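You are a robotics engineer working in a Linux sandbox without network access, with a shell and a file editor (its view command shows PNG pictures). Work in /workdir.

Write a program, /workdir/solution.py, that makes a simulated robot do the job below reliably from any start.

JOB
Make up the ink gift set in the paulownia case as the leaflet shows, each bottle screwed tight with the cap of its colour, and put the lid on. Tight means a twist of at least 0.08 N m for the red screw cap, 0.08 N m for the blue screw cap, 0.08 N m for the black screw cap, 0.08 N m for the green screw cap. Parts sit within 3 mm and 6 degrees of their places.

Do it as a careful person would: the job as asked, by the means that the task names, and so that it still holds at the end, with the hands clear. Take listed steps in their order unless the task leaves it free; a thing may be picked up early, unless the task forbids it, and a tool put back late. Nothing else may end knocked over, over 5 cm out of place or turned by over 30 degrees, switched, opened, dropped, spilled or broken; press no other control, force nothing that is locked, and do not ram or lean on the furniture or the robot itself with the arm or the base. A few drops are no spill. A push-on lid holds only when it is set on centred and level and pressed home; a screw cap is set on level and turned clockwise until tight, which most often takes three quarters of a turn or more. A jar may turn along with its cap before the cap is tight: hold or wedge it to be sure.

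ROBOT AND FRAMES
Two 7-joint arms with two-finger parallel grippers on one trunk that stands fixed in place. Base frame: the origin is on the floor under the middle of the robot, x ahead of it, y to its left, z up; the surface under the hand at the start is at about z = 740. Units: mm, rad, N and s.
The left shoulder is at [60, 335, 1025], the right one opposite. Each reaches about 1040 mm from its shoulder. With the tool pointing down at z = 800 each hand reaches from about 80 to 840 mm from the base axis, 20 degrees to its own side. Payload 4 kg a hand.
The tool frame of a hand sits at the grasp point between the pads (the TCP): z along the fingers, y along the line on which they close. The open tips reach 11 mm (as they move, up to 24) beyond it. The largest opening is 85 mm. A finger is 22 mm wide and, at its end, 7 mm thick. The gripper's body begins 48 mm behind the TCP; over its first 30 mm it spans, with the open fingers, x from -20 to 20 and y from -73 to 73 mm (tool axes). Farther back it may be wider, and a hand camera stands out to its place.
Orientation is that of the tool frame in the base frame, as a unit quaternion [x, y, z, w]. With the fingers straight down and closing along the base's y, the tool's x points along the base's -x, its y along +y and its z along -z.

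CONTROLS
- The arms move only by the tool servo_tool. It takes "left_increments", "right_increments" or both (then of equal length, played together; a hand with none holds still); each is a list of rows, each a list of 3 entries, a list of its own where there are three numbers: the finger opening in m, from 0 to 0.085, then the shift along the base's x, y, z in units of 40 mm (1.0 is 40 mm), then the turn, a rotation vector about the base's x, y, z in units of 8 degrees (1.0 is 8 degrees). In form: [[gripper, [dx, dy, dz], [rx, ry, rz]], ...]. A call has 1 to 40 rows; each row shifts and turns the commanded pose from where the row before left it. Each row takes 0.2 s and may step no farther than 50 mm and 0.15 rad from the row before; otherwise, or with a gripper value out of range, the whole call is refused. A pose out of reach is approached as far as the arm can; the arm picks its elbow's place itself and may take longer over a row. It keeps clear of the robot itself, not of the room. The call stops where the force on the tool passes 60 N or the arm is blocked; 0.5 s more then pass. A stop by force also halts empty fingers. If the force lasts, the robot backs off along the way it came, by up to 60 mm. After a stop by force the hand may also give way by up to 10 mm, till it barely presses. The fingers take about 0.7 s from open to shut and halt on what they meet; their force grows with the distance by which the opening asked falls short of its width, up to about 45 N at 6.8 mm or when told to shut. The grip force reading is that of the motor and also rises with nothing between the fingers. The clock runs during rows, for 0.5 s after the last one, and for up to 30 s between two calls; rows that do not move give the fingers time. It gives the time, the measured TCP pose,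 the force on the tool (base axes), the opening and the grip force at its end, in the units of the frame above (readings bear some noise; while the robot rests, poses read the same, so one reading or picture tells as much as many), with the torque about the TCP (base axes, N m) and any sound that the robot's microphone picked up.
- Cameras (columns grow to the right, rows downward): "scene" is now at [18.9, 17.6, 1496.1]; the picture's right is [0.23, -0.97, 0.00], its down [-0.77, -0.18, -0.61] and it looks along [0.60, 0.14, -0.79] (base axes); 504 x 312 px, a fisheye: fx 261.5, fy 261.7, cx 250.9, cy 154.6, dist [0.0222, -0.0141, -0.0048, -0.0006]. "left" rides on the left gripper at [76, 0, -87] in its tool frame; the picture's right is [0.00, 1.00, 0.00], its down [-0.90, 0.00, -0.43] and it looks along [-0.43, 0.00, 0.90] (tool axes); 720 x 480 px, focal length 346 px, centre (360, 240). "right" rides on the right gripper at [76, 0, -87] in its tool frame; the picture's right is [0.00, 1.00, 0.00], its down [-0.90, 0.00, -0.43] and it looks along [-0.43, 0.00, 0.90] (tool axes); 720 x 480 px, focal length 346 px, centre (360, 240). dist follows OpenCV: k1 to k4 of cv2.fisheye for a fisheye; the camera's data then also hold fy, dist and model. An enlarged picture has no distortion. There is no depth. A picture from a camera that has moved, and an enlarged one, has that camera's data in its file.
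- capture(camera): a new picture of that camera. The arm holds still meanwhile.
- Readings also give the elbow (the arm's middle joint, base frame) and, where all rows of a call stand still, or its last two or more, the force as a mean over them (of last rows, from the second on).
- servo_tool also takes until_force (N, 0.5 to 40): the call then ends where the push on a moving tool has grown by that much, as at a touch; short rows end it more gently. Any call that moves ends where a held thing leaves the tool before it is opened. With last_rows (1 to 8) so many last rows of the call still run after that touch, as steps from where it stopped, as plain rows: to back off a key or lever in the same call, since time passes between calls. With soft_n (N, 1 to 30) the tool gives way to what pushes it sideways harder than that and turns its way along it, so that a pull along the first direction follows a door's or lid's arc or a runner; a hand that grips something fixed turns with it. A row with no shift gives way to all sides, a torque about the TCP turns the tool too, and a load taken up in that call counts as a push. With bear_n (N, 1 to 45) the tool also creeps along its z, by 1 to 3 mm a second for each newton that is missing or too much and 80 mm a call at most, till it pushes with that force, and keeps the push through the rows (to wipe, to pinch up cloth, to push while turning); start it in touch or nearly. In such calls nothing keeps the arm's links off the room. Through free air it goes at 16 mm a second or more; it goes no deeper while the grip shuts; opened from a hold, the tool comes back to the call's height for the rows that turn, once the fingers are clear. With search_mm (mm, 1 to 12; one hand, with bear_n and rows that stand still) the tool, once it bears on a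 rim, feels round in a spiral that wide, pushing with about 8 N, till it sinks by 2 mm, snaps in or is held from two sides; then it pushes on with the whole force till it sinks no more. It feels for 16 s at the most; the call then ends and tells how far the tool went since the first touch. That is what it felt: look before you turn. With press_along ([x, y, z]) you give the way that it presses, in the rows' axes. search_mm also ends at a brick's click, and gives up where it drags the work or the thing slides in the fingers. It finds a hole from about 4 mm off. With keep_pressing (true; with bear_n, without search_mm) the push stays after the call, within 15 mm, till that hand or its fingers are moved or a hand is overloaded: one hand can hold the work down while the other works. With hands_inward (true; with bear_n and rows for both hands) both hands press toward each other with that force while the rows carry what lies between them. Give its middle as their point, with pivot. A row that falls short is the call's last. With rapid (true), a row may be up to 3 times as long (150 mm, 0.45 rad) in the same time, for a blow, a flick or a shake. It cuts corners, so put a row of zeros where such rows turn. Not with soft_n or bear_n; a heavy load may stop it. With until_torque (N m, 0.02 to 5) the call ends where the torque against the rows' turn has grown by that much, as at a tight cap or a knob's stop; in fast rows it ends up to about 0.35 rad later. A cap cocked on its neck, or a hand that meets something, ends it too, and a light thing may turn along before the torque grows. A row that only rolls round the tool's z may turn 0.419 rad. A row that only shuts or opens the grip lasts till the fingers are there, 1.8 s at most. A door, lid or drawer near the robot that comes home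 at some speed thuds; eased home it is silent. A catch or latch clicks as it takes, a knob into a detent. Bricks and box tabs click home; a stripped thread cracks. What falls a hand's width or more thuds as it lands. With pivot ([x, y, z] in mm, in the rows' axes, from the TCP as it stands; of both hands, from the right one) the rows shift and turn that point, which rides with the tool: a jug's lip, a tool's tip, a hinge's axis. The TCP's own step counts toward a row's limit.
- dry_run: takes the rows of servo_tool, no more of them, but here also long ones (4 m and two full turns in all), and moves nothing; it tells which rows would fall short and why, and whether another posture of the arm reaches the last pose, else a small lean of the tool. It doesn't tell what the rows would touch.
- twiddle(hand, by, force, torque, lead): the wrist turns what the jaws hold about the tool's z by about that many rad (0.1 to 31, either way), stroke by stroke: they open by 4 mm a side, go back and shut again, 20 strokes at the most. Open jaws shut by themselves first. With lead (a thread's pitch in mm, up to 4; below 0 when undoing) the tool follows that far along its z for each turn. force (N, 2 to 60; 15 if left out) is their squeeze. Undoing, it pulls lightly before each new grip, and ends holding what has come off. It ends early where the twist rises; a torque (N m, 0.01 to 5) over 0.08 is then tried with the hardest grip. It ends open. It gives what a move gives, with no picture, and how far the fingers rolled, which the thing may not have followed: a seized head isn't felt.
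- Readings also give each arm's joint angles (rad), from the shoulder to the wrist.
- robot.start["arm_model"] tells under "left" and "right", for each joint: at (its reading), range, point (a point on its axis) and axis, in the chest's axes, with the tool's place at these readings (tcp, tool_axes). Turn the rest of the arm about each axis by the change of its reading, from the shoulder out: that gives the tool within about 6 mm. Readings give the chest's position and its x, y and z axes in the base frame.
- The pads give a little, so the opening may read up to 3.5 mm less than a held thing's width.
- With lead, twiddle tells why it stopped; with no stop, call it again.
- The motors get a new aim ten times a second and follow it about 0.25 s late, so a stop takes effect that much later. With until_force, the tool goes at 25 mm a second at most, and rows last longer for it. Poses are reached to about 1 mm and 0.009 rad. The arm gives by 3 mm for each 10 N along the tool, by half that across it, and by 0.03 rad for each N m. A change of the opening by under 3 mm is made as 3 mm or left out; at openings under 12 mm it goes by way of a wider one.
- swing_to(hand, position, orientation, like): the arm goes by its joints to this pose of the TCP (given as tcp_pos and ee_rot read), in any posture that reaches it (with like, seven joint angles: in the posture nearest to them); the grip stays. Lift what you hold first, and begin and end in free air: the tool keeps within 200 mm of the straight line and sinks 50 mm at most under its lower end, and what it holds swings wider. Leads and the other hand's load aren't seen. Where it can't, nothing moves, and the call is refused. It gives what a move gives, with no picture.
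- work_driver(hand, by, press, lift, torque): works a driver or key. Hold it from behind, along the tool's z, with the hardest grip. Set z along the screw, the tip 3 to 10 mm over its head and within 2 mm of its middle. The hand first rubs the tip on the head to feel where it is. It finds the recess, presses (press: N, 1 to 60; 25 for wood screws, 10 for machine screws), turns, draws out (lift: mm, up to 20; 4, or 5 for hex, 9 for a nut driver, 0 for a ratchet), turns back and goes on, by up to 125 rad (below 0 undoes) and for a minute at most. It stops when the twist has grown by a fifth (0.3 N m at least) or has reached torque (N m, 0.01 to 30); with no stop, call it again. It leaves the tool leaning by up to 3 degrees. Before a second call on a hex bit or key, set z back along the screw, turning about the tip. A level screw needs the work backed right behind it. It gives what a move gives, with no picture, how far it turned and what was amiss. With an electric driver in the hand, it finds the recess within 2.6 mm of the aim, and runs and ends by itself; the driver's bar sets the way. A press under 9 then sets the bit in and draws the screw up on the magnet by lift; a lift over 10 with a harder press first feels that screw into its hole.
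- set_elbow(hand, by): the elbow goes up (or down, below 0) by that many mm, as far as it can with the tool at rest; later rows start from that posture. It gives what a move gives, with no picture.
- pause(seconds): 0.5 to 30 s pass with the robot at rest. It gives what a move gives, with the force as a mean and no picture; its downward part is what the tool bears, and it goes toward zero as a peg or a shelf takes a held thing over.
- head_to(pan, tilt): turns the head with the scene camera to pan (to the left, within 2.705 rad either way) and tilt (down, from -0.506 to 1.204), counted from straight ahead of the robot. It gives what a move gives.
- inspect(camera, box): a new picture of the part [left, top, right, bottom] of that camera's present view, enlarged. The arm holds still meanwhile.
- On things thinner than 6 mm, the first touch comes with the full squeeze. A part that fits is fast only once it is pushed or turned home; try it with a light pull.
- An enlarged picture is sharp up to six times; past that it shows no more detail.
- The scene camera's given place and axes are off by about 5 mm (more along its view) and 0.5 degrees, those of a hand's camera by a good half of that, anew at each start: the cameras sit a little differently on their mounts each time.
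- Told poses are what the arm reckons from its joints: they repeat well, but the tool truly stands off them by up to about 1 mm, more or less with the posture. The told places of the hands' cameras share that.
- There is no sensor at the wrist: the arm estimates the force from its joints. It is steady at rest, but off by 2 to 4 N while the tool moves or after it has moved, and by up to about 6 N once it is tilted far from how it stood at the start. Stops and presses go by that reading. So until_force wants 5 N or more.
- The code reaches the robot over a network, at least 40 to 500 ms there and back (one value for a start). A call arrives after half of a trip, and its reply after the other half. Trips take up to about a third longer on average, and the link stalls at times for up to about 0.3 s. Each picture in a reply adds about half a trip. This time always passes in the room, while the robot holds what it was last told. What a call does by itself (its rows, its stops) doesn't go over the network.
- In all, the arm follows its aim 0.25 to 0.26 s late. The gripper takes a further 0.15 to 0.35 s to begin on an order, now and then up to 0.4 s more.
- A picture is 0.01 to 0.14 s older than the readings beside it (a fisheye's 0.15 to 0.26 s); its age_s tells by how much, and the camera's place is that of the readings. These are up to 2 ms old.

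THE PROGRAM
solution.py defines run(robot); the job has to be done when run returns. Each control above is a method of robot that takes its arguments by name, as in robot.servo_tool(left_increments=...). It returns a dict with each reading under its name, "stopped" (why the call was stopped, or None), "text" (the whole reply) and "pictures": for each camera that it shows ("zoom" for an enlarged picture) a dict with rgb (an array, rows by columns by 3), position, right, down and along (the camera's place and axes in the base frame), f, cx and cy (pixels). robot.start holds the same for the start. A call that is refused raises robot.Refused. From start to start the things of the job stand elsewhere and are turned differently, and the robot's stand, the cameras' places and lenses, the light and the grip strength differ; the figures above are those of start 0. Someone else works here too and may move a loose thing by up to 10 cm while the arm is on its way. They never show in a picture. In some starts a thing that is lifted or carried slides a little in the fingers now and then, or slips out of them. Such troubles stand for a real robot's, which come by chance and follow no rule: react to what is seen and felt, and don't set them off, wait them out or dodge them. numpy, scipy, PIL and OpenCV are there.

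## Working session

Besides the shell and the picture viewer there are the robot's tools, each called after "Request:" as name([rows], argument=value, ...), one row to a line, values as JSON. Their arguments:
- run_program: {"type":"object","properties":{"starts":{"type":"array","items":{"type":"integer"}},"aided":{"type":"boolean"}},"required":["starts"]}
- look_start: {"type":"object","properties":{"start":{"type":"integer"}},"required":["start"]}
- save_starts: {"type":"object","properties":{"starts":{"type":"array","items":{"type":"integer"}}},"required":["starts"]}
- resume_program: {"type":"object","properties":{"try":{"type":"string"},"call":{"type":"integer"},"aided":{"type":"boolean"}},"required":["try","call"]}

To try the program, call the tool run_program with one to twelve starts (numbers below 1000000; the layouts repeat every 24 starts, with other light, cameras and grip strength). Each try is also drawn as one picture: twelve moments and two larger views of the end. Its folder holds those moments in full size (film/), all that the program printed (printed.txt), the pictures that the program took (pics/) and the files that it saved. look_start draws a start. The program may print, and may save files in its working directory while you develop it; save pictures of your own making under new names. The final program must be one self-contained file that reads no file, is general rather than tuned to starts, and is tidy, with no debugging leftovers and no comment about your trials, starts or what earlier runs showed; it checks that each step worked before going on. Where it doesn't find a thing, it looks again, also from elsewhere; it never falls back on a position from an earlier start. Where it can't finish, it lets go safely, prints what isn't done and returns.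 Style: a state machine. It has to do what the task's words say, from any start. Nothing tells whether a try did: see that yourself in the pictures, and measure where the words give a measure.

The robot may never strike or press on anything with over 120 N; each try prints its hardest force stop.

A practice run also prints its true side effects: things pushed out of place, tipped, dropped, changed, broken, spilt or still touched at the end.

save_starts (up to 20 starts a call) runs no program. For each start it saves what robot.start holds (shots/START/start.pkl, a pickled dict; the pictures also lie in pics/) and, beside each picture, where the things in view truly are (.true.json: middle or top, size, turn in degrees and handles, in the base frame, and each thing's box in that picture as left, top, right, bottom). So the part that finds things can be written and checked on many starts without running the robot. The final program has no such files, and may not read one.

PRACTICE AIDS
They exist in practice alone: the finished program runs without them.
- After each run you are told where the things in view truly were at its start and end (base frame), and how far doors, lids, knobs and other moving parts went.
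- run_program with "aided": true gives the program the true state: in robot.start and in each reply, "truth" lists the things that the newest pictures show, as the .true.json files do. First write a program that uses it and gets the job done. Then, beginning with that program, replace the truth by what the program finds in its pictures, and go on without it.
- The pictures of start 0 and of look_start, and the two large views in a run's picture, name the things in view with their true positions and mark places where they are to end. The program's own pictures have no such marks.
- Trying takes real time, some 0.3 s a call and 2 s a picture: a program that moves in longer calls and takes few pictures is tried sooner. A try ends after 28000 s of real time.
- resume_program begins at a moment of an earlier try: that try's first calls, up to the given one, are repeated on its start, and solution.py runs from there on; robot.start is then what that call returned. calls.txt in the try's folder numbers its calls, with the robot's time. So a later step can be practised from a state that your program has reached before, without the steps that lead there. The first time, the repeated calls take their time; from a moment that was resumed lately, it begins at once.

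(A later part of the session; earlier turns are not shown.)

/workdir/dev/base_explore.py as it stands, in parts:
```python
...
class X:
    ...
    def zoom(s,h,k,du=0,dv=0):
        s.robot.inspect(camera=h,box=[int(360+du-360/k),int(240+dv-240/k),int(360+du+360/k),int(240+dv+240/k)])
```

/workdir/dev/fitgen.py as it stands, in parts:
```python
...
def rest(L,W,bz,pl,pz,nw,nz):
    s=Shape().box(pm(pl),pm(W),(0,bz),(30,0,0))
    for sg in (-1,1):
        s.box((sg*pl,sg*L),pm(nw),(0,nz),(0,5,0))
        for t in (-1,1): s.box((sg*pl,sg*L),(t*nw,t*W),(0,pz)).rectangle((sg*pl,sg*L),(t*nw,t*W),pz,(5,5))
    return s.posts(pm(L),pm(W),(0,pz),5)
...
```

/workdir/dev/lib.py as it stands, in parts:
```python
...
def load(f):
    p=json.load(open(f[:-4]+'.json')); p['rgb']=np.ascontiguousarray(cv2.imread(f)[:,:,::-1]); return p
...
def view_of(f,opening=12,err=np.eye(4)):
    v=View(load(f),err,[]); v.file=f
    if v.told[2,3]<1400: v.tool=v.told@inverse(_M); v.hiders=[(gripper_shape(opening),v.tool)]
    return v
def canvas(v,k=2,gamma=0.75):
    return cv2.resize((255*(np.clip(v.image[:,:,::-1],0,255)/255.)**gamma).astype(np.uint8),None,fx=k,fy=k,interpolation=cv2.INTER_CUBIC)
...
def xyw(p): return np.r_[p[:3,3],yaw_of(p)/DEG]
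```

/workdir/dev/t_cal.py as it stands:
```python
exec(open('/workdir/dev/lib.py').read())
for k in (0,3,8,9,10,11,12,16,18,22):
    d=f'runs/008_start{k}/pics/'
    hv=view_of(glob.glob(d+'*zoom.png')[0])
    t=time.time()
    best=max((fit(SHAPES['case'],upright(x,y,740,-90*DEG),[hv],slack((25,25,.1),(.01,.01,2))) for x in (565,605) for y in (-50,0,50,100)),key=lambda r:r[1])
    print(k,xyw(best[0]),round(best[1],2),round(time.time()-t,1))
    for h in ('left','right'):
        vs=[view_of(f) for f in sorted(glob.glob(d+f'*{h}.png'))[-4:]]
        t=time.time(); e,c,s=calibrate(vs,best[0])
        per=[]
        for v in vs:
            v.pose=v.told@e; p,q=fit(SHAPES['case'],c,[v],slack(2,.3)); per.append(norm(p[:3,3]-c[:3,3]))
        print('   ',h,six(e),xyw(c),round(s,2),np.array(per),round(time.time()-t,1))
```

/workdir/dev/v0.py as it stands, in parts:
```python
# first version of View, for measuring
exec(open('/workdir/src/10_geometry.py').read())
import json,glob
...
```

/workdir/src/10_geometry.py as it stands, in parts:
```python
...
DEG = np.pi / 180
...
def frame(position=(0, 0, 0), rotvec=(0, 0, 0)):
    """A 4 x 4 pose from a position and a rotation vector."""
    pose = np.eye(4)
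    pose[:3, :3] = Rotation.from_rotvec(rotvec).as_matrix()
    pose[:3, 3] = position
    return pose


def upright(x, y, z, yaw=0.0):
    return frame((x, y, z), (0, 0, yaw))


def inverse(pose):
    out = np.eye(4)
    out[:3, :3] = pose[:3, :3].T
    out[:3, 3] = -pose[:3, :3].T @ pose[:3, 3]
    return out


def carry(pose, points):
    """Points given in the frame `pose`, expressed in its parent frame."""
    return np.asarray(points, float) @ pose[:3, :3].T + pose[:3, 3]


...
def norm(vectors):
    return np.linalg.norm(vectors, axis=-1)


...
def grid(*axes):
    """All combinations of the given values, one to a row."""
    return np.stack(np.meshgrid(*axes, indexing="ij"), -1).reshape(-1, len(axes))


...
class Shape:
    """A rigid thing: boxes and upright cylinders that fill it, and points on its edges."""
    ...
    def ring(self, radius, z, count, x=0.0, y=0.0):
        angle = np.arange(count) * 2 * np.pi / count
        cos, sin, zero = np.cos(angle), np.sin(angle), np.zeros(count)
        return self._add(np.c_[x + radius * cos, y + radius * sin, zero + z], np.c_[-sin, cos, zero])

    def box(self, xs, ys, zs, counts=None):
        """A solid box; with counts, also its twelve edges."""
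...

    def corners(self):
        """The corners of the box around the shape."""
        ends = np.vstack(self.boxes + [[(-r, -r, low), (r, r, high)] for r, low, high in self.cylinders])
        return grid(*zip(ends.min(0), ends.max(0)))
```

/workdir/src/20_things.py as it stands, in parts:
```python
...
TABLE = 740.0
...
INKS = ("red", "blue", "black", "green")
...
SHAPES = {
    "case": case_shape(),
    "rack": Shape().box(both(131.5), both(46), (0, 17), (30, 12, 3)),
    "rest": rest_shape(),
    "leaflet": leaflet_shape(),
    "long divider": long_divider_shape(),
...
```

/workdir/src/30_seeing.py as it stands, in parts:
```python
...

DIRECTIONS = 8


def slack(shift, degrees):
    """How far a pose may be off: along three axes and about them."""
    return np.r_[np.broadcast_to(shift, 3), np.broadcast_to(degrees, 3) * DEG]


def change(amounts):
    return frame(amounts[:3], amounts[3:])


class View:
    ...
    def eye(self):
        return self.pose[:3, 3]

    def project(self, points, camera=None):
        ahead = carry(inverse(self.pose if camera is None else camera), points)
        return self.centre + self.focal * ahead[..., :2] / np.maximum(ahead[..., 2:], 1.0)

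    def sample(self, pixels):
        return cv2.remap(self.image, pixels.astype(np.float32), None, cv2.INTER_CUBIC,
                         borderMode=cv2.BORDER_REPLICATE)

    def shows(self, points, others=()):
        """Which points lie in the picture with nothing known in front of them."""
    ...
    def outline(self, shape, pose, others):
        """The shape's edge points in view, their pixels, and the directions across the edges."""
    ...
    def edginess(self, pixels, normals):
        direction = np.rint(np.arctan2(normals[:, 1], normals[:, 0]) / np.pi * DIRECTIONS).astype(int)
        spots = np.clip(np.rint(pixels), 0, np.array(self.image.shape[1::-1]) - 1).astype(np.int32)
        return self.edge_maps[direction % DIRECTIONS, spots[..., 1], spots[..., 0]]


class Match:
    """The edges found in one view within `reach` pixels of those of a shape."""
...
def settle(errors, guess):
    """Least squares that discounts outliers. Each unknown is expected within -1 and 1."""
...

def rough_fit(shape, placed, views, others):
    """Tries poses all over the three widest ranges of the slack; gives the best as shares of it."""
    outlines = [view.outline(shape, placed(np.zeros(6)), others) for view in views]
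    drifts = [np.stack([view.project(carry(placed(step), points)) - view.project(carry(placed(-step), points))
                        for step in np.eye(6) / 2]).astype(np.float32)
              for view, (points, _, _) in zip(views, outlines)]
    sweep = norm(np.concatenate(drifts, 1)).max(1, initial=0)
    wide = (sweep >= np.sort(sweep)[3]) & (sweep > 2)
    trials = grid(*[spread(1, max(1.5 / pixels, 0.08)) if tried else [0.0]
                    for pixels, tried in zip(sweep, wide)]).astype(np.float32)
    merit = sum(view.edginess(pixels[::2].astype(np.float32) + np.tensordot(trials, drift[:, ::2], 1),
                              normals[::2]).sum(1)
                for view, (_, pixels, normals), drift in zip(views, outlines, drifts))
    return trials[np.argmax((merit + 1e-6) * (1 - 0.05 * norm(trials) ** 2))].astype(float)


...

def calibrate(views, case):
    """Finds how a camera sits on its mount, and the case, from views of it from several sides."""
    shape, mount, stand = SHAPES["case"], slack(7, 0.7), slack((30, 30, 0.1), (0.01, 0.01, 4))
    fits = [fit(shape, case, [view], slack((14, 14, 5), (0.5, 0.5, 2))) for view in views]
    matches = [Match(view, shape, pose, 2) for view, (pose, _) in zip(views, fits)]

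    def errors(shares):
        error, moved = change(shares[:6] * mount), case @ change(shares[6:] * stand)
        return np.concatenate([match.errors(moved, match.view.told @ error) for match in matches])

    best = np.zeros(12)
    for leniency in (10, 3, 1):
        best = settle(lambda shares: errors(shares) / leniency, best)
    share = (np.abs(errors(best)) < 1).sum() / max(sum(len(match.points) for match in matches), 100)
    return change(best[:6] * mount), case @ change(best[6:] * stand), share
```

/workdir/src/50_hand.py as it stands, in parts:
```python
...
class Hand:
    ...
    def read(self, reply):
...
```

View /workdir/view/a.png

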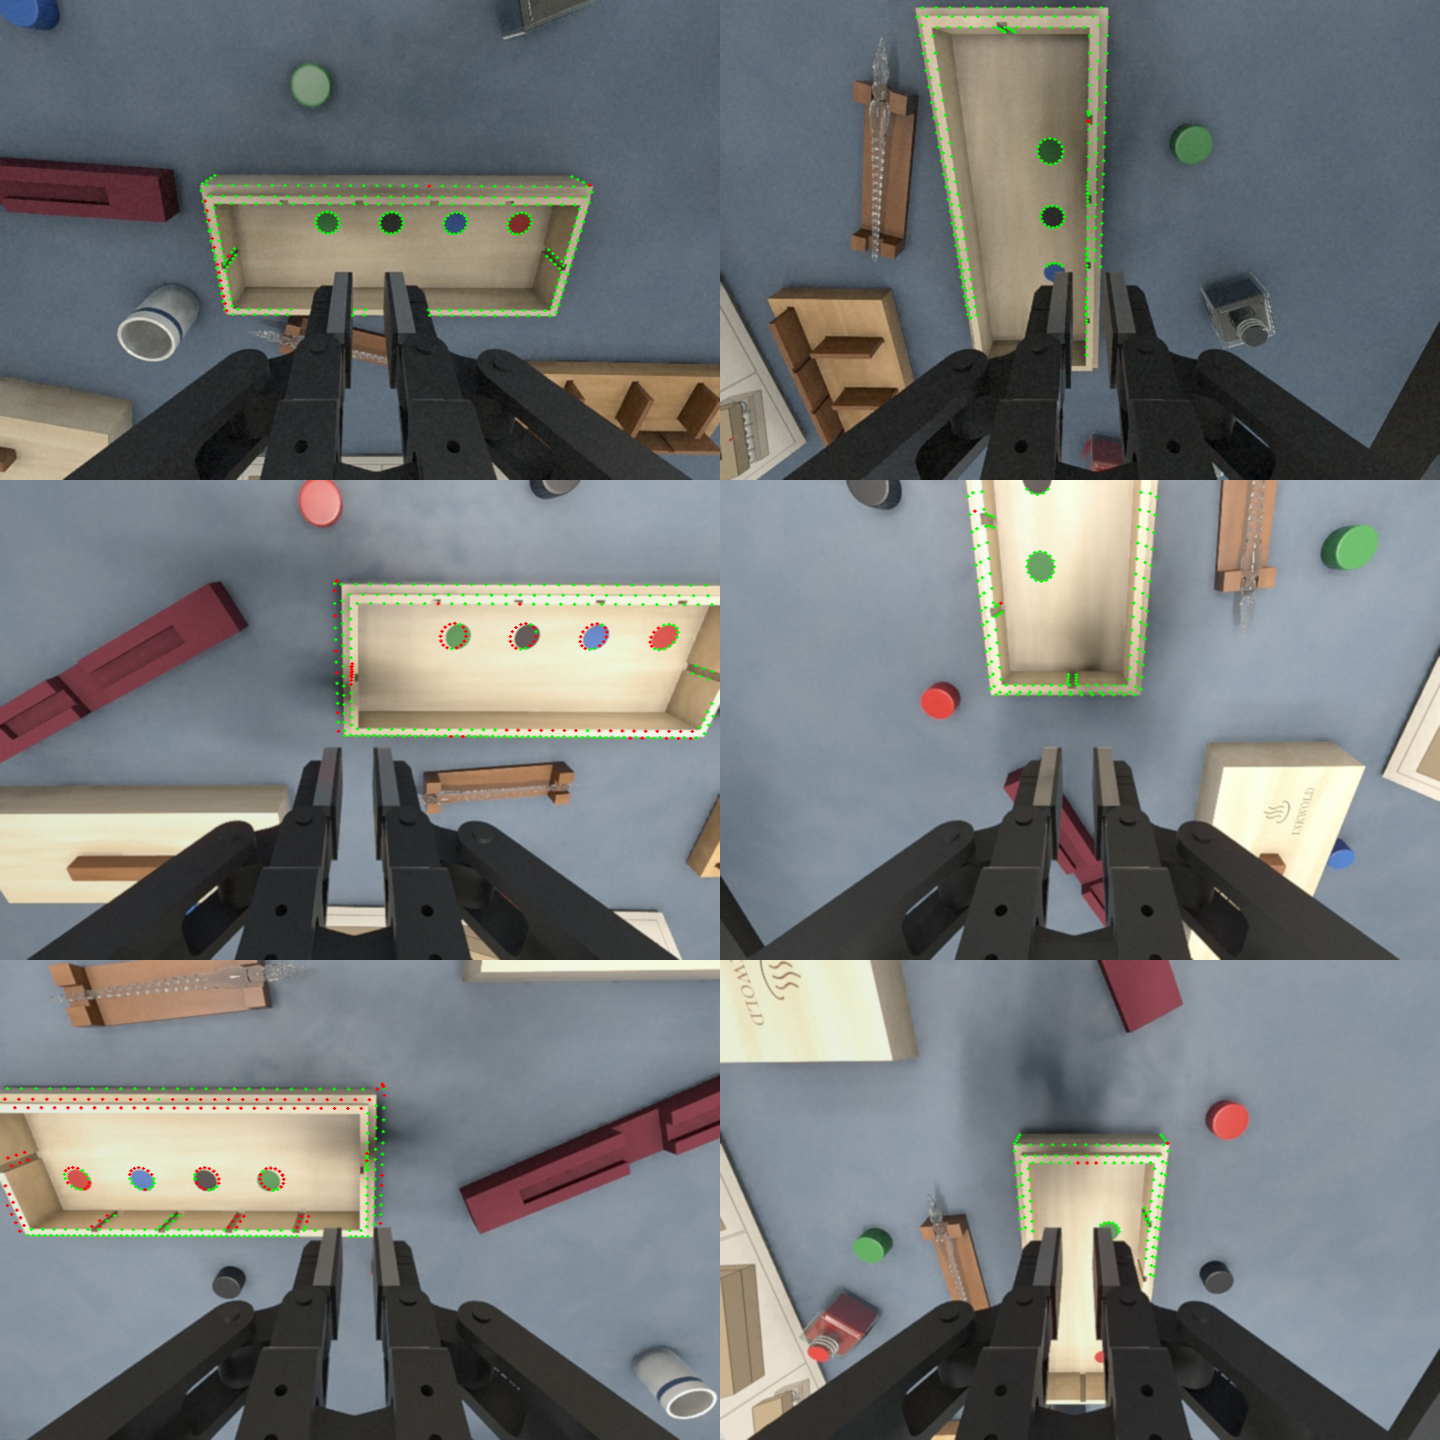

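```bash
cd /workdir && python3 - <<'E'
s=open('src/30_seeing.py').read()
a=s.index('def rough_fit'); b=s.index('def calibrate')
s=s[:a]+'''def rough_fits(shape, placed, views, others):
    """Tries poses all over the slack; yields the best few that differ, as shares of the slack."""
    outlines = [view.outline(shape, placed(np.zeros(6)), others) for view in views]
    drifts = [np.stack([view.project(carry(placed(step), points))
                        - view.project(carry(placed(-step), points)) for step in np.eye(6) / 2])
              for view, (points, _, _) in zip(views, outlines)]
    drift = np.concatenate(drifts, 1).reshape(6, -1)
    squares, ways = np.linalg.eigh(2 * drift @ drift.T / max(drift.shape[1], 1))
    sweeps, spans = np.sqrt(np.abs(squares)), np.abs(ways).sum(0)
    step = 1.5
    while np.prod(2 * (sweeps * spans // step) + 1) > TRIALS:
        step *= 1.05
    spots = grid(*[np.arange(-count, count + 1) for count in sweeps * spans // step]) * step
    trials = spots / np.maximum(sweeps, 1e-9) @ ways.T
    spots, trials = (values[np.abs(trials).max(1) < 1.05] for values in (spots, trials))
    merit = sum(view.edginess(pixels[::2] + np.tensordot(trials, drift[:, ::2], 1), normals[::2]).sum(1)
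                for view, (_, pixels, normals), drift in zip(views, outlines, drifts))
    merit = (merit + 1e-6) * (1 - 0.03 * norm(trials) ** 2)
    worthwhile = 0.8 * merit.max()
    for _ in range(5):
        best = merit.argmax()
        if merit[best] > worthwhile:
            yield trials[best]
        merit[norm(spots - spots[best]) < max(4, 1.8 * step)] = 0


def fit(shape, pose, views, play, pivot=None, others=()):
    """Lays the shape's edges on those in the views, moving it within `play` in the pivot's axes.

    Gives the pose and the share of its edges in view that the pictures bear out.
    """
    pivot = pose if pivot is None else pivot
    offset = inverse(pivot) @ pose

    def placed(shares):
        return pivot @ change(shares * play) @ offset

    def errors(shares):
        moved = placed(shares)
        return np.concatenate([match.errors(moved) for match in matches])

    results = []
    for shares in rough_fits(shape, placed, views, others):
        for reach in (4, 3, 2, 2):
            matches = [Match(view, shape, placed(shares), reach, others) for view in views]
            shares = settle(errors, shares)
        expected = max(sum(len(match.points) for match in matches), 12)
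        results.append((placed(shares), np.exp(-errors(shares) ** 4).sum() / expected))
    return max(results, key=lambda result: result[1])


'''+s[b:]
s=s.replace("DIRECTIONS = 8\n","DIRECTIONS = 8\nTRIALS = 60000\n")
s=s.replace("slack((14, 14, 5), (0.5, 0.5, 2))","slack((20, 20, 8), (0.5, 0.5, 2))")
open('src/30_seeing.py','w').write(s)
E
python3 dev/t_cal.py
```

```text
0 [547.41 -53.01 740.   -89.57] 0.83 0.3
    left [-0.61  2.57 -4.51  0.14 -0.09 -0.02] [550.16 -51.15 740.   -89.9 ] 0.96 [0.09 0.15 0.12 0.41] 0.7
    right [-0.37  0.73 -1.33  0.09  0.12 -0.01] [549.06 -49.48 740.   -90.39] 0.95 [0.48 0.15 0.22 0.66] 0.7
3 [596.29 -56.24 740.   -89.73] 0.88 0.3
    left [-0.98  0.42 -2.08  0.04  0.05 -0.04] [599.44 -51.23 740.   -90.19] 0.98 [0.1  0.26 0.11 0.1 ] 0.7
    right [ 1.45 -0.28 -2.98 -0.27 -0.15 -0.08] [600.02 -51.23 740.   -90.13] 0.98 [0.14 0.26 0.08 0.15] 0.7
8 [545.58  -4.45 740.   -89.9 ] 0.9 0.3
    left [ 1.28 -0.14  1.55  0.15  0.26 -0.01] [550.65   0.06 740.   -89.93] 0.94 [0.61 0.33 0.24 0.2 ] 0.8
    right [-2.01  0.2   3.88  0.12  0.22  0.15] [549.41  -0.56 740.   -90.04] 0.97 [0.2  0.3  0.06 0.35] 0.8
9 [543.32  97.24 740.   -89.84] 0.9 0.3
    left [ 0.72  1.28  0.87  0.17  0.09 -0.01] [550.9   99.32 740.   -90.08] 0.97 [0.03 0.22 0.19 0.22] 0.5
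    right [ 4.37 -3.78  6.65  0.23  0.   -0.09] [549.88 100.24 740.   -90.04] 0.98 [0.19 0.22 0.23 0.04] 0.5
10 [548.36  37.45 740.   -89.65] 0.86 0.3
    left [ 0.93  0.99  2.24 -0.08  0.01 -0.01] [550.32  50.71 740.   -90.19] 0.97 [0.06 0.09 0.13 0.15] 0.6
    right [ 1.01  0.41  3.53  0.18 -0.06 -0.07] [550.35  50.12 740.   -90.05] 0.98 [0.11 0.11 0.06 0.08] 0.6
11 [558.15  97.95 740.   -89.58] 0.9 0.4
    left [-1.26  1.18 -1.38 -0.15  0.02  0.04] [550.64  99.36 740.   -89.92] 0.99 [0.08 0.09 0.07 0.14] 0.5
    right [-2.84 -2.46 -3.39  0.21 -0.16 -0.06] [550.34  99.78 740.   -89.85] 0.98 [0.1  0.27 0.27 0.14] 0.6
12 [552.65 102.04 740.   -89.57] 0.88 0.4
    left [ 2.47 -1.22 -2.39 -0.16 -0.05 -0.12] [547.79 100.48 740.   -89.84] 0.94 [0.46 0.22 0.14 0.49] 0.5
    right [ 1.12  2.96 -6.9   0.14 -0.07 -0.07] [550.67  99.66 740.   -90.01] 0.98 [0.2  0.1  0.07 0.17] 0.5
16 [597.7   44.74 740.   -89.37] 0.86 0.4
    left [-0.12  3.63  2.52 -0.05 -0.07 -0.07] [600.42  50.38 740.   -89.88] 0.97 [0.11 0.27 0.07 0.11] 0.6
    right [ 0.4   2.03 -2.55 -0.14  0.17  0.09] [600.14  50.54 740.   -89.92] 0.95 [0.14 0.26 0.24 0.33] 0.4
18 [589.19   2.71 740.   -89.78] 0.79 0.3
    left [ 1.57 -0.68  1.79 -0.23 -0.09 -0.09] [599.36  -0.07 740.   -90.14] 0.9 [0.1  0.17 0.09 0.23] 0.8
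    right [ 1.92  1.29 -2.66 -0.03  0.05 -0.02] [599.81  -0.96 740.   -90.16] 0.93 [0.1  0.2  0.09 0.04] 0.7
22 [585.34  -8.45 740.   -90.15] 0.87 0.3
    left [-3.21  1.69 -4.51  0.19 -0.13 -0.09] [600.6    0.58 740.   -89.92] 0.97 [0.2  0.19 0.2  0.41] 0.7
    right [ 1.62  2.49 -3.81 -0.13 -0.08 -0.05] [599.35   0.09 740.   -89.68] 0.96 [0.37 0.23 0.16 0.31] 0.8
```

```bash
cd /workdir && ls src dev && cat dev/stats.py | head -70
```

```text
dev:
base_explore.py
fitcase.py
fitgen.py
fix1.npy
layout.py
lib.py
mont.py
montage0.py
reach.py
stats.py
t2.py
t_cal.py
v0.py

src:
10_geometry.py
20_things.py
30_seeing.py
50_hand.py
exec(open('/workdir/dev/v0.py').read())
import pickle
np.set_printoptions(precision=2,suppress=True,linewidth=160)
S={}; tabs=[]; fs=[]
for s in range(40):
    d=pickle.load(open(f'shots/{s}/start.pkl','rb'))
    for c in ('left','right'):
        v=View(d['pictures'][c]); tool=v.told@inverse(MOUNT); eye=v.pose[:3,3]; fs.append([v.f,*v.c,*(carry(inverse(frame(d[c+'_tcp_pos'],Rotation.from_quat(d[c+'_ee_rot']).as_rotvec())),eye)),np.degrees(np.arccos(v.pose[:3,2]@Rotation.from_quat(d[c+'_ee_rot']).as_matrix()[:,2]))])
        def col(P):
            P=np.atleast_2d(P); uv=v.project(P); ok=(uv>4).all(1)&(uv<[715,475]).all(1)&~grip(85).hides(carry(inverse(tool),P),carry(inverse(tool),eye),8)
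            return v.sample(uv[ok][None])[0] if ok.any() else np.zeros((0,3))
        t=col(grid(np.arange(250,800,10),np.arange(-500,500,10),[740.])); tab=np.median(t,0); tabs.append(tab)
        def add(k,cs):
            for cc in cs:
                l=np.log((cc+8)/(tab+8)); S.setdefault(k,[]).append([l[0]-l[1],l[2]-l[1],l.mean()])
        add('table',t[::20])
        for th in json.load(open(f'shots/{s}/pics/000_{c}.true.json'))['things']:
            n=th['name']; T=upright(*th['centre'][:2],740,th['yaw']*DEG)
            if 'cap' in n:
                add(n,col(carry(T,[0,0,16])))
            if 'bottle' in n:
                add(n+' disc',col(carry(T,[0,0,50])))
                u=np.r_[unit(eye[:2]-T[:2,3]),0]; add(n+' body',col(T[:3,3]+u*14+UP*33))
            if 'bed' in n: add(n,col(carry(T,[[100,0,24],[-100,0,24]])))
            if 'lid' in n: add(n,col(carry(T,[[-100,0,38],[0,35,38],[0,-35,38]]))); add('handle',col(carry(T,[[0,0,52]])))
            if 'long' in n: add('rack',col(carry(T,[[0,-60,17],[60,-60,17]])))
            if 'glass pen' in n: add('rest',col(carry(T,[[-9,-8,5]])))
            if 'cup' in n: add('cup',col(carry(T,[[0,0,48]])))
for k,v in sorted(S.items()):
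    v=np.array(v); print(f'{k:32s}',len(v),*[np.percentile(v[:,i],[8,50,92]) for i in range(3)])
print(np.percentile(tabs,[0,50,100],0)); print(np.mean(fs,0),np.std(fs,0))
ims=[pickle.load(open(f'shots/{s}/start.pkl','rb'))['pictures'][c]['rgb'][:380,:,::-1] for s,c in ((2,'left'),(8,'left'),(9,'left'),(18,'left'),(22,'right'),(14,'right'),(10,'left'),(4,'right'),(35,'right'))]
cv2.imwrite('view/a.png',cv2.resize(np.vstack([np.hstack(ims[i:i+3]) for i in (0,3,6)]),None,fx=.85,fy=.85,interpolation=cv2.INTER_AREA))
```

```bash
cd /workdir && cat > src/35_colours.py <<'E'
# ---------------------------------------------------------------- seeing colours
# A tone is red over green, blue over green and brightness: logarithms, counted from the table's.

COLOURS = {  # typical tone, its scatter
    "table": ((0.0, 0.0, -0.05), (0.06, 0.06, 0.3)),
    "black": ((0.1, -0.14, -0.75), (0.08, 0.08, 0.4)),
    "white": ((0.11, -0.15, 0.4), (0.06, 0.06, 0.35)),
    "red": ((1.1, -0.17, -0.05), (0.35, 0.09, 0.45)),
    "green": ((-0.4, -0.62, -0.2), (0.25, 0.2, 0.45)),
    "blue": ((-0.15, 0.42, -0.15), (0.25, 0.17, 0.45)),
    "wine": ((0.95, 0.09, -0.65), (0.25, 0.09, 0.35)),
    "pale wood": ((0.23, -0.32, 0.55), (0.07, 0.08, 0.4)),
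    "brown wood": ((0.48, -0.47, 0.0), (0.13, 0.11, 0.55)),
}
TABLE_X, TABLE_Y = (200.0, 980.0), (-700.0, 720.0)


def tones(colours):
    logs = np.log(np.maximum(colours, 0) + 8)
    return np.stack([logs[..., 0] - logs[..., 1], logs[..., 2] - logs[..., 1], logs.mean(-1)], -1)


def table_tone(view):
    """The table is the bluest of what fills much of the picture."""
    points = grid(np.arange(*TABLE_X, 12), np.arange(*TABLE_Y, 12), [TABLE])
    pixels = np.vstack([view.project(points[view.shows(points)]), view.centre])
    tone = tones(view.sample(pixels[None])[0])
    blueness = tone[:, 1] - tone[:, 0]
    return np.median(tone[blueness > np.percentile(blueness, 85) - 0.2], 0)


def likeness(view, pixels):
    """For each colour, how surely the pixels are of it."""
    tone = tones(view.sample(pixels)) - table_tone(view)
    odds = {name: (1 + (((tone - typical) / scatter) ** 2).sum(-1) / 6) ** -5
            for name, (typical, scatter) in COLOURS.items()}
    total = sum(odds.values()) + 1e-3
    return {name: (odd / total).astype(np.float32) for name, odd in odds.items()}


class TableMap:
    """The colours of one view, laid out on the table as seen from above."""

    STEP = 2.5

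    def __init__(self, view):
        self.view = view
        axes = np.arange(*TABLE_X, self.STEP), np.arange(*TABLE_Y, self.STEP)
        points = grid(*axes, [TABLE])
        self.points = points.reshape(*map(len, axes), 3)
        self.shown = view.shows(points).reshape(self.points.shape[:2])
        self.colours = {name: layer * self.shown
                        for name, layer in likeness(view, view.project(self.points)).items()}

    def stencils(self, hull, place):
        """Weights for the inside of a thing's outline and for a band around it, about its place."""
        eye = self.view.eye - place
        outline = (eye + (hull - eye) * eye[2] / (eye[2] - hull[:, 2:]))[:, 1::-1] / self.STEP
        half = int(np.abs(outline).max()) + 5
        inside = np.zeros((2 * half + 1,) * 2, np.uint8)
        cv2.fillConvexPoly(inside, cv2.convexHull(np.rint(outline + half).astype(np.int32)), 1)
        near, far = (cv2.dilate(inside, cv2.getStructuringElement(cv2.MORPH_ELLIPSE, (size, size)))
                     for size in (3, 9))
        return [mask.astype(np.float32) / mask.sum() for mask in (inside, far - near)]

    def search(self, hull, colour, yaws):
        """Where patches of the colour have the outline of the hull: (merit, pose), best first."""
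        own = self.colours[colour]
        layers = own, (self.colours["table"] + 1 - 2 * own) / 2
        tile = int(0.2 * (self.view.eye[2] - TABLE) / self.STEP)
        finds = []
        for row, column in itertools.product(*(range(0, size - tile // 2, tile) for size in own.shape)):
            middle = self.points[row + tile // 2, column + tile // 2]
            for yaw in yaws:
                stencils = self.stencils(carry(upright(0, 0, 0, yaw), hull), middle)
                half = len(stencils[0]) // 2
                window = np.ix_(*(np.arange(start - half, start + tile + half).clip(0, size - 1)
                                  for start, size in zip((row, column), own.shape)))
                if own[window].sum() * stencils[0].max() < 0.3:
                    break
                inside, around = (cv2.matchTemplate(layer[window], stencil, cv2.TM_CCORR)
                                  for layer, stencil in zip(layers, stencils))
                _, merit, _, (right, down) = cv2.minMaxLoc(inside * around)
                place = self.points[row, column] + self.STEP * np.array([down, right, 0])
                finds.append((merit, upright(*place, yaw)))
        kept = []
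        for merit, pose in sorted(finds, key=lambda find: -find[0]):
            if merit > 0.15 and all(norm(pose[:3, 3] - other[:3, 3]) > 20 for _, other in kept):
                kept.append((merit, pose))
        return kept


E
python3 - <<'E'
s=open('/workdir/src/10_geometry.py').read()
a=s.index('    def corners(self):')
s=s[:a]+'''    def hull(self):
        """Points that span the shape: the corners of its boxes and rings on its cylinders."""
        rings = Shape()
        for radius, *heights in self.cylinders:
            for height in heights:
                rings.ring(radius, height, 16)
        return np.vstack([rings.points, *(grid(*box.T) for box in self.boxes)])


'''
open('/workdir/src/10_geometry.py','w').write(s)
E
cat > dev/t2.py <<'E'
exec(open('/workdir/dev/lib.py').read())
PAL={'table':(90,70,50),'black':(0,0,0),'white':(255,255,255),'red':(0,0,255),'green':(0,255,0),'blue':(255,60,0),'wine':(160,0,160),'pale wood':(150,230,240),'brown wood':(20,110,190)}
def classes(v):
    px=grid(np.arange(v.image.shape[0]),np.arange(v.image.shape[1]))[:,::-1].reshape(*v.image.shape[:2],2)
    L=likeness(v,px); rest=1-sum(L.values())
    return (sum(L[k][...,None]*np.array(PAL[k]) for k in L)+rest[...,None]*np.array([255,255,0])).astype(np.uint8)
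if __name__=='__main__':
    rows=[]
    for f in sys.argv[1:]:
        v=view_of(f); r=np.hstack([canvas(v,1,1),classes(v)]); o=np.zeros((400,1440,3),np.uint8); r=r[:400]; o[:r.shape[0],:r.shape[1]]=r; rows.append(o)
    cv2.imwrite('view/a.png',np.vstack(rows))
E
python3 dev/t2.py runs/008_start22/pics/*zoom.png $(ls runs/008_start22/pics/*left.png | sed -n 2p) $(ls runs/008_start12/pics/*right.png | sed -n 8p)
```

```text
(no output)
```

View /workdir/view/a.png

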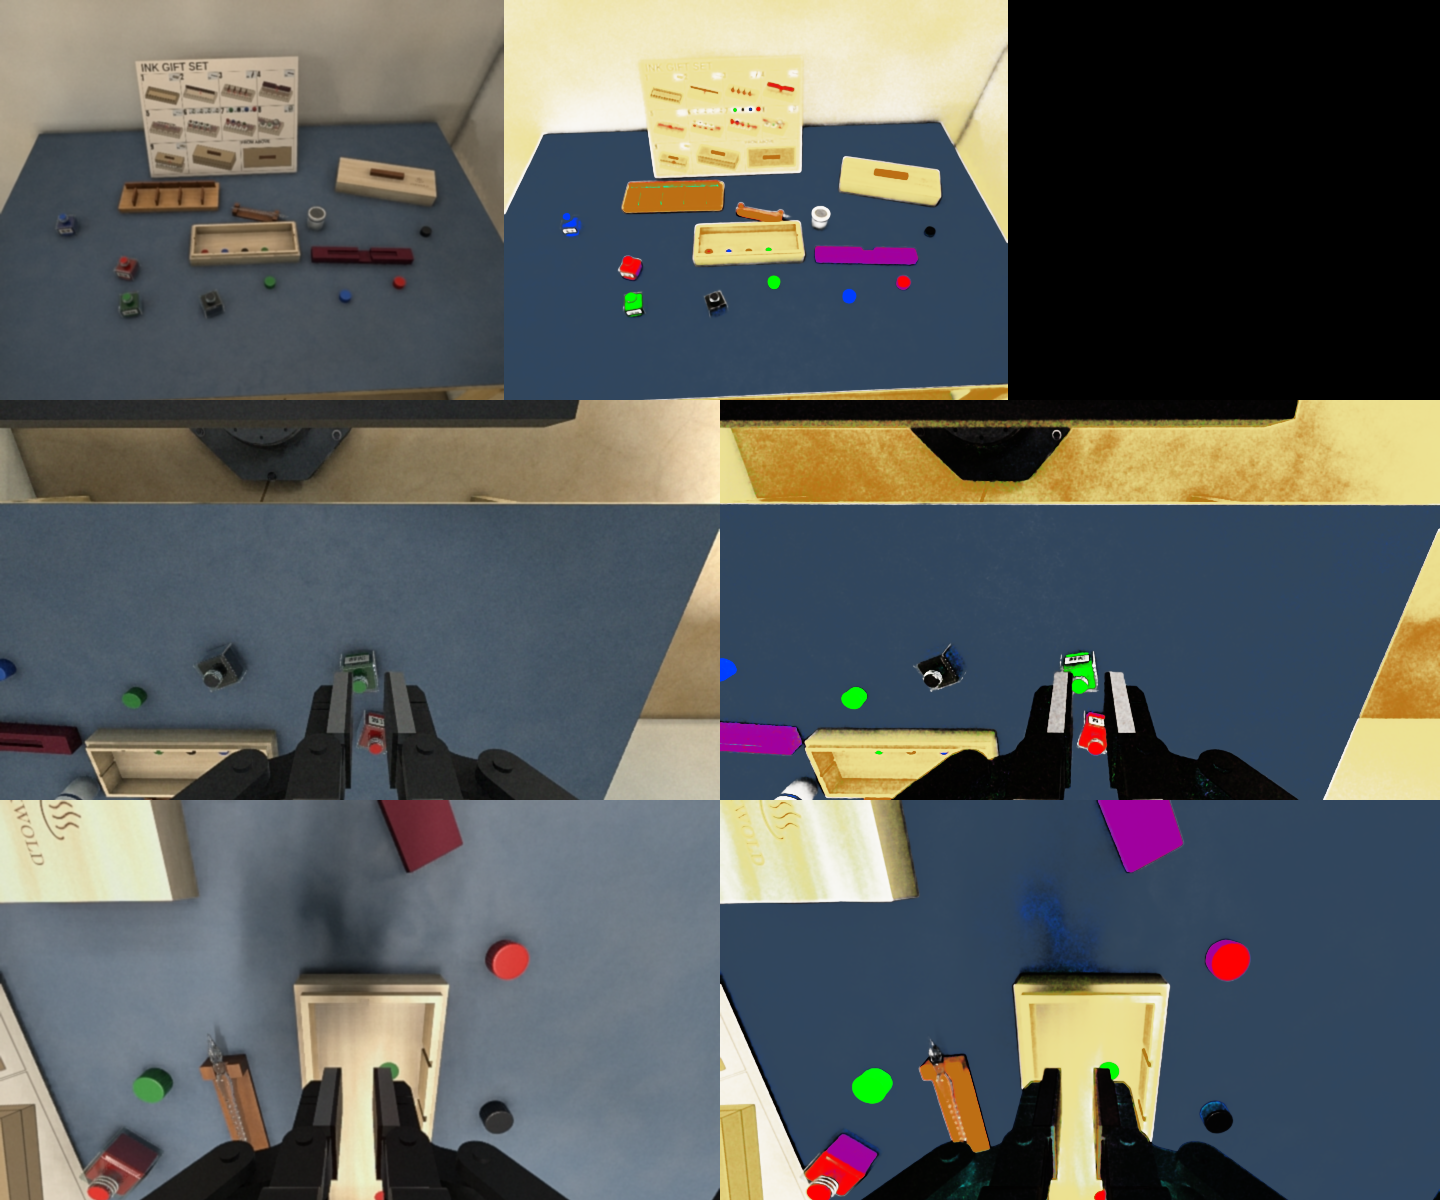

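```bash
cd /workdir && sed -i 's/def search(self, hull, colour, yaws)/def search(self, hull, colours, yaws)/; s/own = self.colours\[colour\]/own = sum(self.colours[colour] for colour in colours)/; s/patches of the colour have/patches of the colours have/' src/35_colours.py && cat >> dev/lib.py <<'E'
def truth(k):
    T={}
    for c in ('scene','left','right'):
        for t in json.load(open(f'/workdir/shots/{k}/pics/000_{c}.true.json'))['things']:
            n=t['name']
            if n=='short divider': n+=str(t['centre'])
            T[n]=upright(*t['centre'][:2],t['foot_top_z'][0],t['yaw']*DEG)
    if 'long divider' in T: T['rack']=T['long divider']@frame((0,-30,-8))
    if 'gift glass pen' in T: T['rest']=T['gift glass pen']@frame((-9,0,0)); T['rest'][2,3]=740
    return T
KINDS={'rack':('rack',('brown wood',),180,6),'rest':('rest',('brown wood',),180,10),'flocked pen bed':('pen bed',('wine','red'),180,5),'paulownia case lid':('lid',('pale wood','white'),180,6),'porcelain rinse cup':('cup',('white','black'),1,360)}
for c in INKS:
    cs=(c,'wine') if c=='red' else (c,)
    KINDS[f'square {c} ink bottle']=('bottle',cs,90,15); KINDS[f'{c} screw cap']=('cap',cs,1,360)
E
cat > dev/t_search.py <<'E'
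exec(open('/workdir/dev/lib.py').read())
R={}
t0=time.time(); n=0
for k in (0,3,8,9,10,11,12,16,18,22):
    T=truth(k); d=f'runs/008_start{k}/pics/'
    fs=glob.glob(d+'*zoom.png')+sorted(glob.glob(d+'*left.png'))[1:5]+sorted(glob.glob(d+'*right.png'))[1:5]
    for f in fs:
        v=view_of(f); m=TableMap(v); n+=1
        for name,(kind,cols,per,st) in KINDS.items():
            if name not in T: continue
            sh=SHAPES[kind]; vis=v.shows(carry(T[name],sh.hull())).all()
            c=m.search(sh.hull(),cols,np.arange(0,per,st)*DEG)
            good=[x for x in c if norm(x[1][:2,3]-T[name][:2,3])<22]; bad=[x for x in c if norm(x[1][:2,3]-T[name][:2,3])>(130 if per==180 else 40)]
            g=good[0][0] if good else 0; b=bad[0][0] if bad else 0
            key=(name,'head' if 'zoom' in f else 'hand')
            R.setdefault(key,[[],[]]); R[key][1].append(b)
            if vis:
                R[key][0].append(g)
                if g<b+0.1 or g<0.3: print(k,os.path.basename(f),name,round(g,2),round(b,2),xyw(bad[0][1]) if bad else '')
print((time.time()-t0)/n)
for k,(g,b) in sorted(R.items()): print(k,len(g),np.percentile(g,[0,10,50]),np.percentile(b,[50,90,100]))
E
python3 dev/t_search.py
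```

```text
Traceback (most recent call last):
  File "/workdir/dev/t_search.py", line 12, in <module>
    c=m.search(sh.hull(),cols,np.arange(0,per,st)*DEG)
  File "/workdir/src/35_colours.py", line 81, in search
    inside, around = (cv2.matchTemplate(layer[window], stencil, cv2.TM_CCORR)
    ^^^^^^^^^^^^^^
  File "/workdir/src/35_colours.py", line 81, in <genexpr>
    inside, around = (cv2.matchTemplate(layer[window], stencil, cv2.TM_CCORR)
                      ~~~~~~~~~~~~~~~~~^^^^^^^^^^^^^^^^^^^^^^^^^^^^^^^^^^^^^^
cv2.error: OpenCV(4.12.0) /io/opencv/modules/imgproc/src/templmatch.cpp:1168: error: (-215:Assertion failed) (depth == CV_8U || depth == CV_32F) && type == _templ.type() && _img.dims() <= 2 in function 'matchTemplate'
```

```bash
cd /workdir && sed -i 's|return \[mask.astype(np.float32) / mask.sum() for|return [np.float32(mask / mask.sum()) for|' src/35_colours.py && time python3 dev/t_search.py
```

```text
Still running in the background as job /tmp/bash_jobs.1000/ebab9065b1be (pid 2487).
```

```bash
kill -- -$(cat /tmp/bash_jobs.1000/ebab9065b1be/pid); cd /workdir && python3 - <<'E'
s=open('src/35_colours.py').read()
a=s.index('    def stencils(')
s=s[:a]+'''    def stencils(self, hull, place, yaws):
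        """For each yaw, weights for the inside of a thing's outline and for a band around it."""
        eye = self.view.eye - place
        hulls = np.stack([carry(upright(0, 0, 0, yaw), hull) for yaw in yaws])
        outlines = (eye + (hulls - eye) * eye[2] / (eye[2] - hulls[..., 2:]))[..., 1::-1] / self.STEP
        half = int(np.abs(outlines).max()) + 5
        stencils = []
        for outline in outlines:
            inside = np.zeros((2 * half + 1,) * 2, np.uint8)
            cv2.fillConvexPoly(inside, cv2.convexHull(np.rint(outline + half).astype(np.int32)), 1)
            near, far = (cv2.dilate(inside, disc(radius)) for radius in (1, 4))
            stencils.append([np.float32(mask / mask.sum()) for mask in (inside, far - near)])
        return stencils, half

    def search(self, hull, colours, yaws):
        """Where patches of the colours have the outline of the hull, as (merit, pose)."""
        own = sum(self.colours[colour] for colour in colours)
        layers = own, (self.colours["table"] + 1 - own) / 2
        patches = cv2.morphologyEx(np.uint8(own > 0.4), cv2.MORPH_CLOSE, disc(2))
        _, _, boxes, middles = cv2.connectedComponentsWithStats(patches)
        least = 0.3 * cv2.contourArea(cv2.convexHull(np.float32(hull[:, :2] / self.STEP)))
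        finds = []
        for (column, row, width, height, area), middle in zip(boxes[1:], middles[1:].astype(int)):
            if area < least:
                continue
            stencils, half = self.stencils(hull, self.points[middle[1], middle[0]], yaws)
            window = np.s_[row:row + height + 2 * half, column:column + width + 2 * half]
            inside, around = (np.pad(layer, half)[window] for layer in layers)
            merits = np.stack([cv2.matchTemplate(inside, inner, cv2.TM_CCORR)
                               * cv2.matchTemplate(around, outer, cv2.TM_CCORR) for inner, outer in stencils])
            places = self.points[row:row + height, column:column + width]
            for _ in range(2):
                turn, down, right = best = np.unravel_index(merits.argmax(), merits.shape)
                finds.append((merits[best], upright(*places[down, right], yaws[turn])))
                merits[:, norm(places - places[down, right]) < np.ptp(hull[:, 1])] = 0
        return sorted((find for find in finds if find[0] > 0.15), key=lambda find: -find[0])


'''
s=s.replace('''def tones(colours):''','''def disc(radius):
    return cv2.getStructuringElement(cv2.MORPH_ELLIPSE, (2 * radius + 1,) * 2)


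def tones(colours):''')
open('src/35_colours.py','w').write(s)
E
export OMP_NUM_THREADS=1 OPENBLAS_NUM_THREADS=1; time timeout 500 python3 dev/t_search.py
```

```text
0 005_zoom.png rest 0.45 0.45 [655.  177.5 740.  170. ]
0 005_zoom.png paulownia case lid 0.69 0.66 [545.  -52.5 740.   90. ]
0 005_zoom.png square red ink bottle 0.55 0.56 [ 487.5 -465.   740.    15. ]
0 005_zoom.png black screw cap 0.47 0.47 [677.5  77.5 740.    0. ]
0 013_left.png rest 0.48 0.48 [697.5 407.5 740.    0. ]
3 005_zoom.png rest 0.47 0.45 [785. 350. 740.   0.]
3 005_zoom.png paulownia case lid 0.7 0.65 [595. -55. 740.  90.]
3 005_zoom.png square red ink bottle 0.6 0.62 [ 460. -485.  740.   60.]
3 013_left.png rest 0.56 0.48 [750. 315. 740.  80.]
3 013_left.png square blue ink bottle 0.26 0 
3 027_right.png square red ink bottle 0.57 0.63 [ 460. -480.  740.   60.]
3 030_right.png black screw cap 0 0.2 [ 587.5 -505.   740.     0. ]
3 032_right.png rest 0.53 0.45 [795.  162.5 740.   80. ]
8 005_zoom.png rest 0.35 0.49 [675.  237.5 740.    0. ]
8 005_zoom.png paulownia case lid 0.55 0.68 [542.5  -5.  740.   90. ]
8 005_zoom.png porcelain rinse cup 0.74 0.69 [525. 230. 740.   0.]
8 005_zoom.png square red ink bottle 0.57 0.6 [ 462.5 -300.   740.    75. ]
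8 030_left.png square black ink bottle 0.28 0 
8 032_left.png rest 0.56 0.5 [680. 475. 740.   0.]
8 008_right.png square blue ink bottle 0.26 0.18 [680.  197.5 740.   45. ]
9 005_zoom.png rest 0.48 0.48 [692.5 267.5 740.    0. ]
9 005_zoom.png paulownia case lid 0.69 0.62 [540.  95. 740.  90.]
9 005_zoom.png porcelain rinse cup 0.5 0.58 [537.5 512.5 740.    0. ]
9 005_zoom.png square red ink bottle 0.64 0.64 [ 380.  -372.5  740.    45. ]
9 030_left.png porcelain rinse cup 0.58 0.6 [552.5 517.5 740.    0. ]
9 032_left.png rest 0.57 0.49 [695. 270. 740.   0.]
9 008_right.png square red ink bottle 0.48 0.59 [ 392.5 -382.5  740.    45. ]
10 005_zoom.png rest 0.43 0.48 [675.  277.5 740.    0. ]
10 005_zoom.png paulownia case lid 0.68 0.66 [547.5  37.5 740.   90. ]
10 005_zoom.png porcelain rinse cup 0.57 0.54 [507.5 385.  740.    0. ]
10 005_zoom.png square red ink bottle 0.46 0.56 [ 515.  -272.5  740.    15. ]
10 030_left.png rest 0.45 0.5 [667.5 525.  740.    0. ]
10 032_left.png rest 0.47 0.51 [677.5 292.5 740.    0. ]
10 008_right.png square red ink bottle 0.36 0.48 [ 482.5 -447.5  740.    15. ]
11 005_zoom.png rest 0.5 0.48 [690.  267.5 740.  170. ]
11 005_zoom.png paulownia case lid 0.67 0.63 [557.5  97.5 740.   90. ]
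11 005_zoom.png porcelain rinse cup 0.56 0.56 [840.  397.5 740.    0. ]
11 032_left.png rest 0.57 0.5 [675. 270. 740. 170.]
12 005_zoom.png rest 0.47 0.45 [712.5 327.5 740.    0. ]
12 005_zoom.png paulownia case lid 0.65 0.65 [547.5 100.  740.   90. ]
12 005_zoom.png porcelain rinse cup 0.6 0.58 [572.5 280.  740.    0. ]
12 005_zoom.png square red ink bottle 0.52 0.58 [ 527.5 -127.5  740.    45. ]
12 005_zoom.png blue screw cap 0 0.51 [602.5 400.  740.    0. ]
12 032_left.png rest 0.54 0.48 [705.  322.5 740.    0. ]
12 013_right.png square red ink bottle 0.57 0.57 [ 612.5 -300.   740.    45. ]
16 005_zoom.png rest 0.44 0.46 [727.5 360.  740.    0. ]
16 005_zoom.png paulownia case lid 0.58 0.62 [592.5  45.  740.   90. ]
16 005_zoom.png porcelain rinse cup 0.54 0.48 [560.  442.5 740.    0. ]
16 005_zoom.png square red ink bottle 0.61 0.54 [ 625.  -137.5  740.    15. ]
16 005_zoom.png black screw cap 0.53 0.51 [582.5 465.  740.    0. ]
16 032_left.png rest 0.52 0.5 [725. 370. 740.   0.]
16 032_left.png square red ink bottle 0.59 0.56 [ 622.5 -132.5  740.    75. ]
16 013_right.png rest 0.51 0.51 [732.5 132.5 740.    0. ]
18 005_zoom.png rest 0.42 0.45 [735. 410. 740.   0.]
18 005_zoom.png paulownia case lid 0.69 0.65 [587.5   2.5 740.   90. ]
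18 005_zoom.png porcelain rinse cup 0.45 0.53 [727.5 517.5 740.    0. ]
18 005_zoom.png square red ink bottle 0.56 0.55 [ 590.  -542.5  740.    15. ]
18 005_zoom.png black screw cap 0.58 0.51 [767.5 547.5 740.    0. ]
18 013_left.png rest 0.59 0.49 [732.5 407.5 740.    0. ]
18 015_left.png black screw cap 0 0.26 [550. -30. 740.   0.]
18 030_right.png porcelain rinse cup 0.47 0.4 [ 722.5 -202.5  740.     0. ]
18 032_right.png rest 0.48 0.5 [772.5 215.  740.   90. ]
18 032_right.png paulownia case lid 0.49 0.7 [597.5 -15.  740.   90. ]
18 032_right.png black screw cap 0.3 0.18 [ 717.5 -310.   740.     0. ]
18 035_right.png black screw cap 0.27 0.25 [547.5 -27.5 740.    0. ]
22 005_zoom.png rest 0.37 0.46 [765. 305. 740.   0.]
22 005_zoom.png paulownia case lid 0.67 0.67 [582.5 -10.  740.   90. ]
22 005_zoom.png square red ink bottle 0.54 0.56 [ 530. -380.  740.   15.]
22 005_zoom.png square blue ink bottle 0.37 0.31 [ 437.5 -227.5  740.    60. ]
22 027_left.png porcelain rinse cup 0.65 0.58 [425.   92.5 740.    0. ]
22 032_left.png rest 0.51 0.46 [747.5 277.5 740.   90. ]
22 013_right.png rest 0.5 0.45 [795. 125. 740.  90.]
0.7585094372431437
('black screw cap', 'hand') 25 [0.   0.28 0.58] [0.28 0.43 0.48]
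('black screw cap', 'head') 10 [0.47 0.5  0.59] [0.47 0.51 0.51]
('blue screw cap', 'hand') 27 [0.32 0.52 0.81] [0.   0.51 0.57]
('blue screw cap', 'head') 10 [0.   0.76 0.88] [0.51 0.57 0.57]
('flocked pen bed', 'hand') 13 [0.73 0.78 0.81] [0.   0.02 0.22]
('flocked pen bed', 'head') 10 [0.77 0.77 0.8 ] [0.17 0.19 0.22]
('green screw cap', 'hand') 17 [0.65 0.75 0.77] [0.15 0.43 0.44]
('green screw cap', 'head') 4 [0.84 0.84 0.85] [0.45 0.49 0.5 ]
('paulownia case lid', 'hand') 3 [0.49 0.52 0.61] [0.45 0.7  0.77]
('paulownia case lid', 'head') 10 [0.55 0.58 0.68] [0.65 0.67 0.68]
('porcelain rinse cup', 'hand') 16 [0.46 0.51 0.66] [0.25 0.57 0.74]
('porcelain rinse cup', 'head') 10 [0.45 0.49 0.58] [0.55 0.65 0.69]
('rack', 'hand') 9 [0.57 0.64 0.81] [0.   0.02 0.31]
('rack', 'head') 10 [0.67 0.67 0.7 ] [0.   0.03 0.27]
('red screw cap', 'hand') 22 [0.64 0.72 0.82] [0.44 0.51 0.55]
('red screw cap', 'head') 10 [0.83 0.85 0.87] [0.47 0.49 0.52]
('rest', 'hand') 26 [0.45 0.48 0.55] [0.38 0.5  0.55]
('rest', 'head') 10 [0.35 0.37 0.44] [0.46 0.48 0.49]
('square black ink bottle', 'hand') 16 [0.28 0.4  0.48] [0.15 0.22 0.3 ]
('square black ink bottle', 'head') 9 [0.42 0.44 0.48] [0.21 0.29 0.32]
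('square blue ink bottle', 'hand') 22 [0.26 0.4  0.49] [0.   0.25 0.29]
('square blue ink bottle', 'head') 10 [0.37 0.41 0.62] [0.28 0.31 0.31]
('square green ink bottle', 'hand') 15 [0.39 0.39 0.43] [0.   0.22 0.25]
('square green ink bottle', 'head') 9 [0.42 0.44 0.5 ] [0.26 0.27 0.28]
('square red ink bottle', 'hand') 23 [0.36 0.42 0.55] [0.23 0.61 0.64]
('square red ink bottle', 'head') 9 [0.46 0.51 0.56] [0.56 0.63 0.64]
real	1m8.920s
user	1m7.602s
sys	0m1.231s
```

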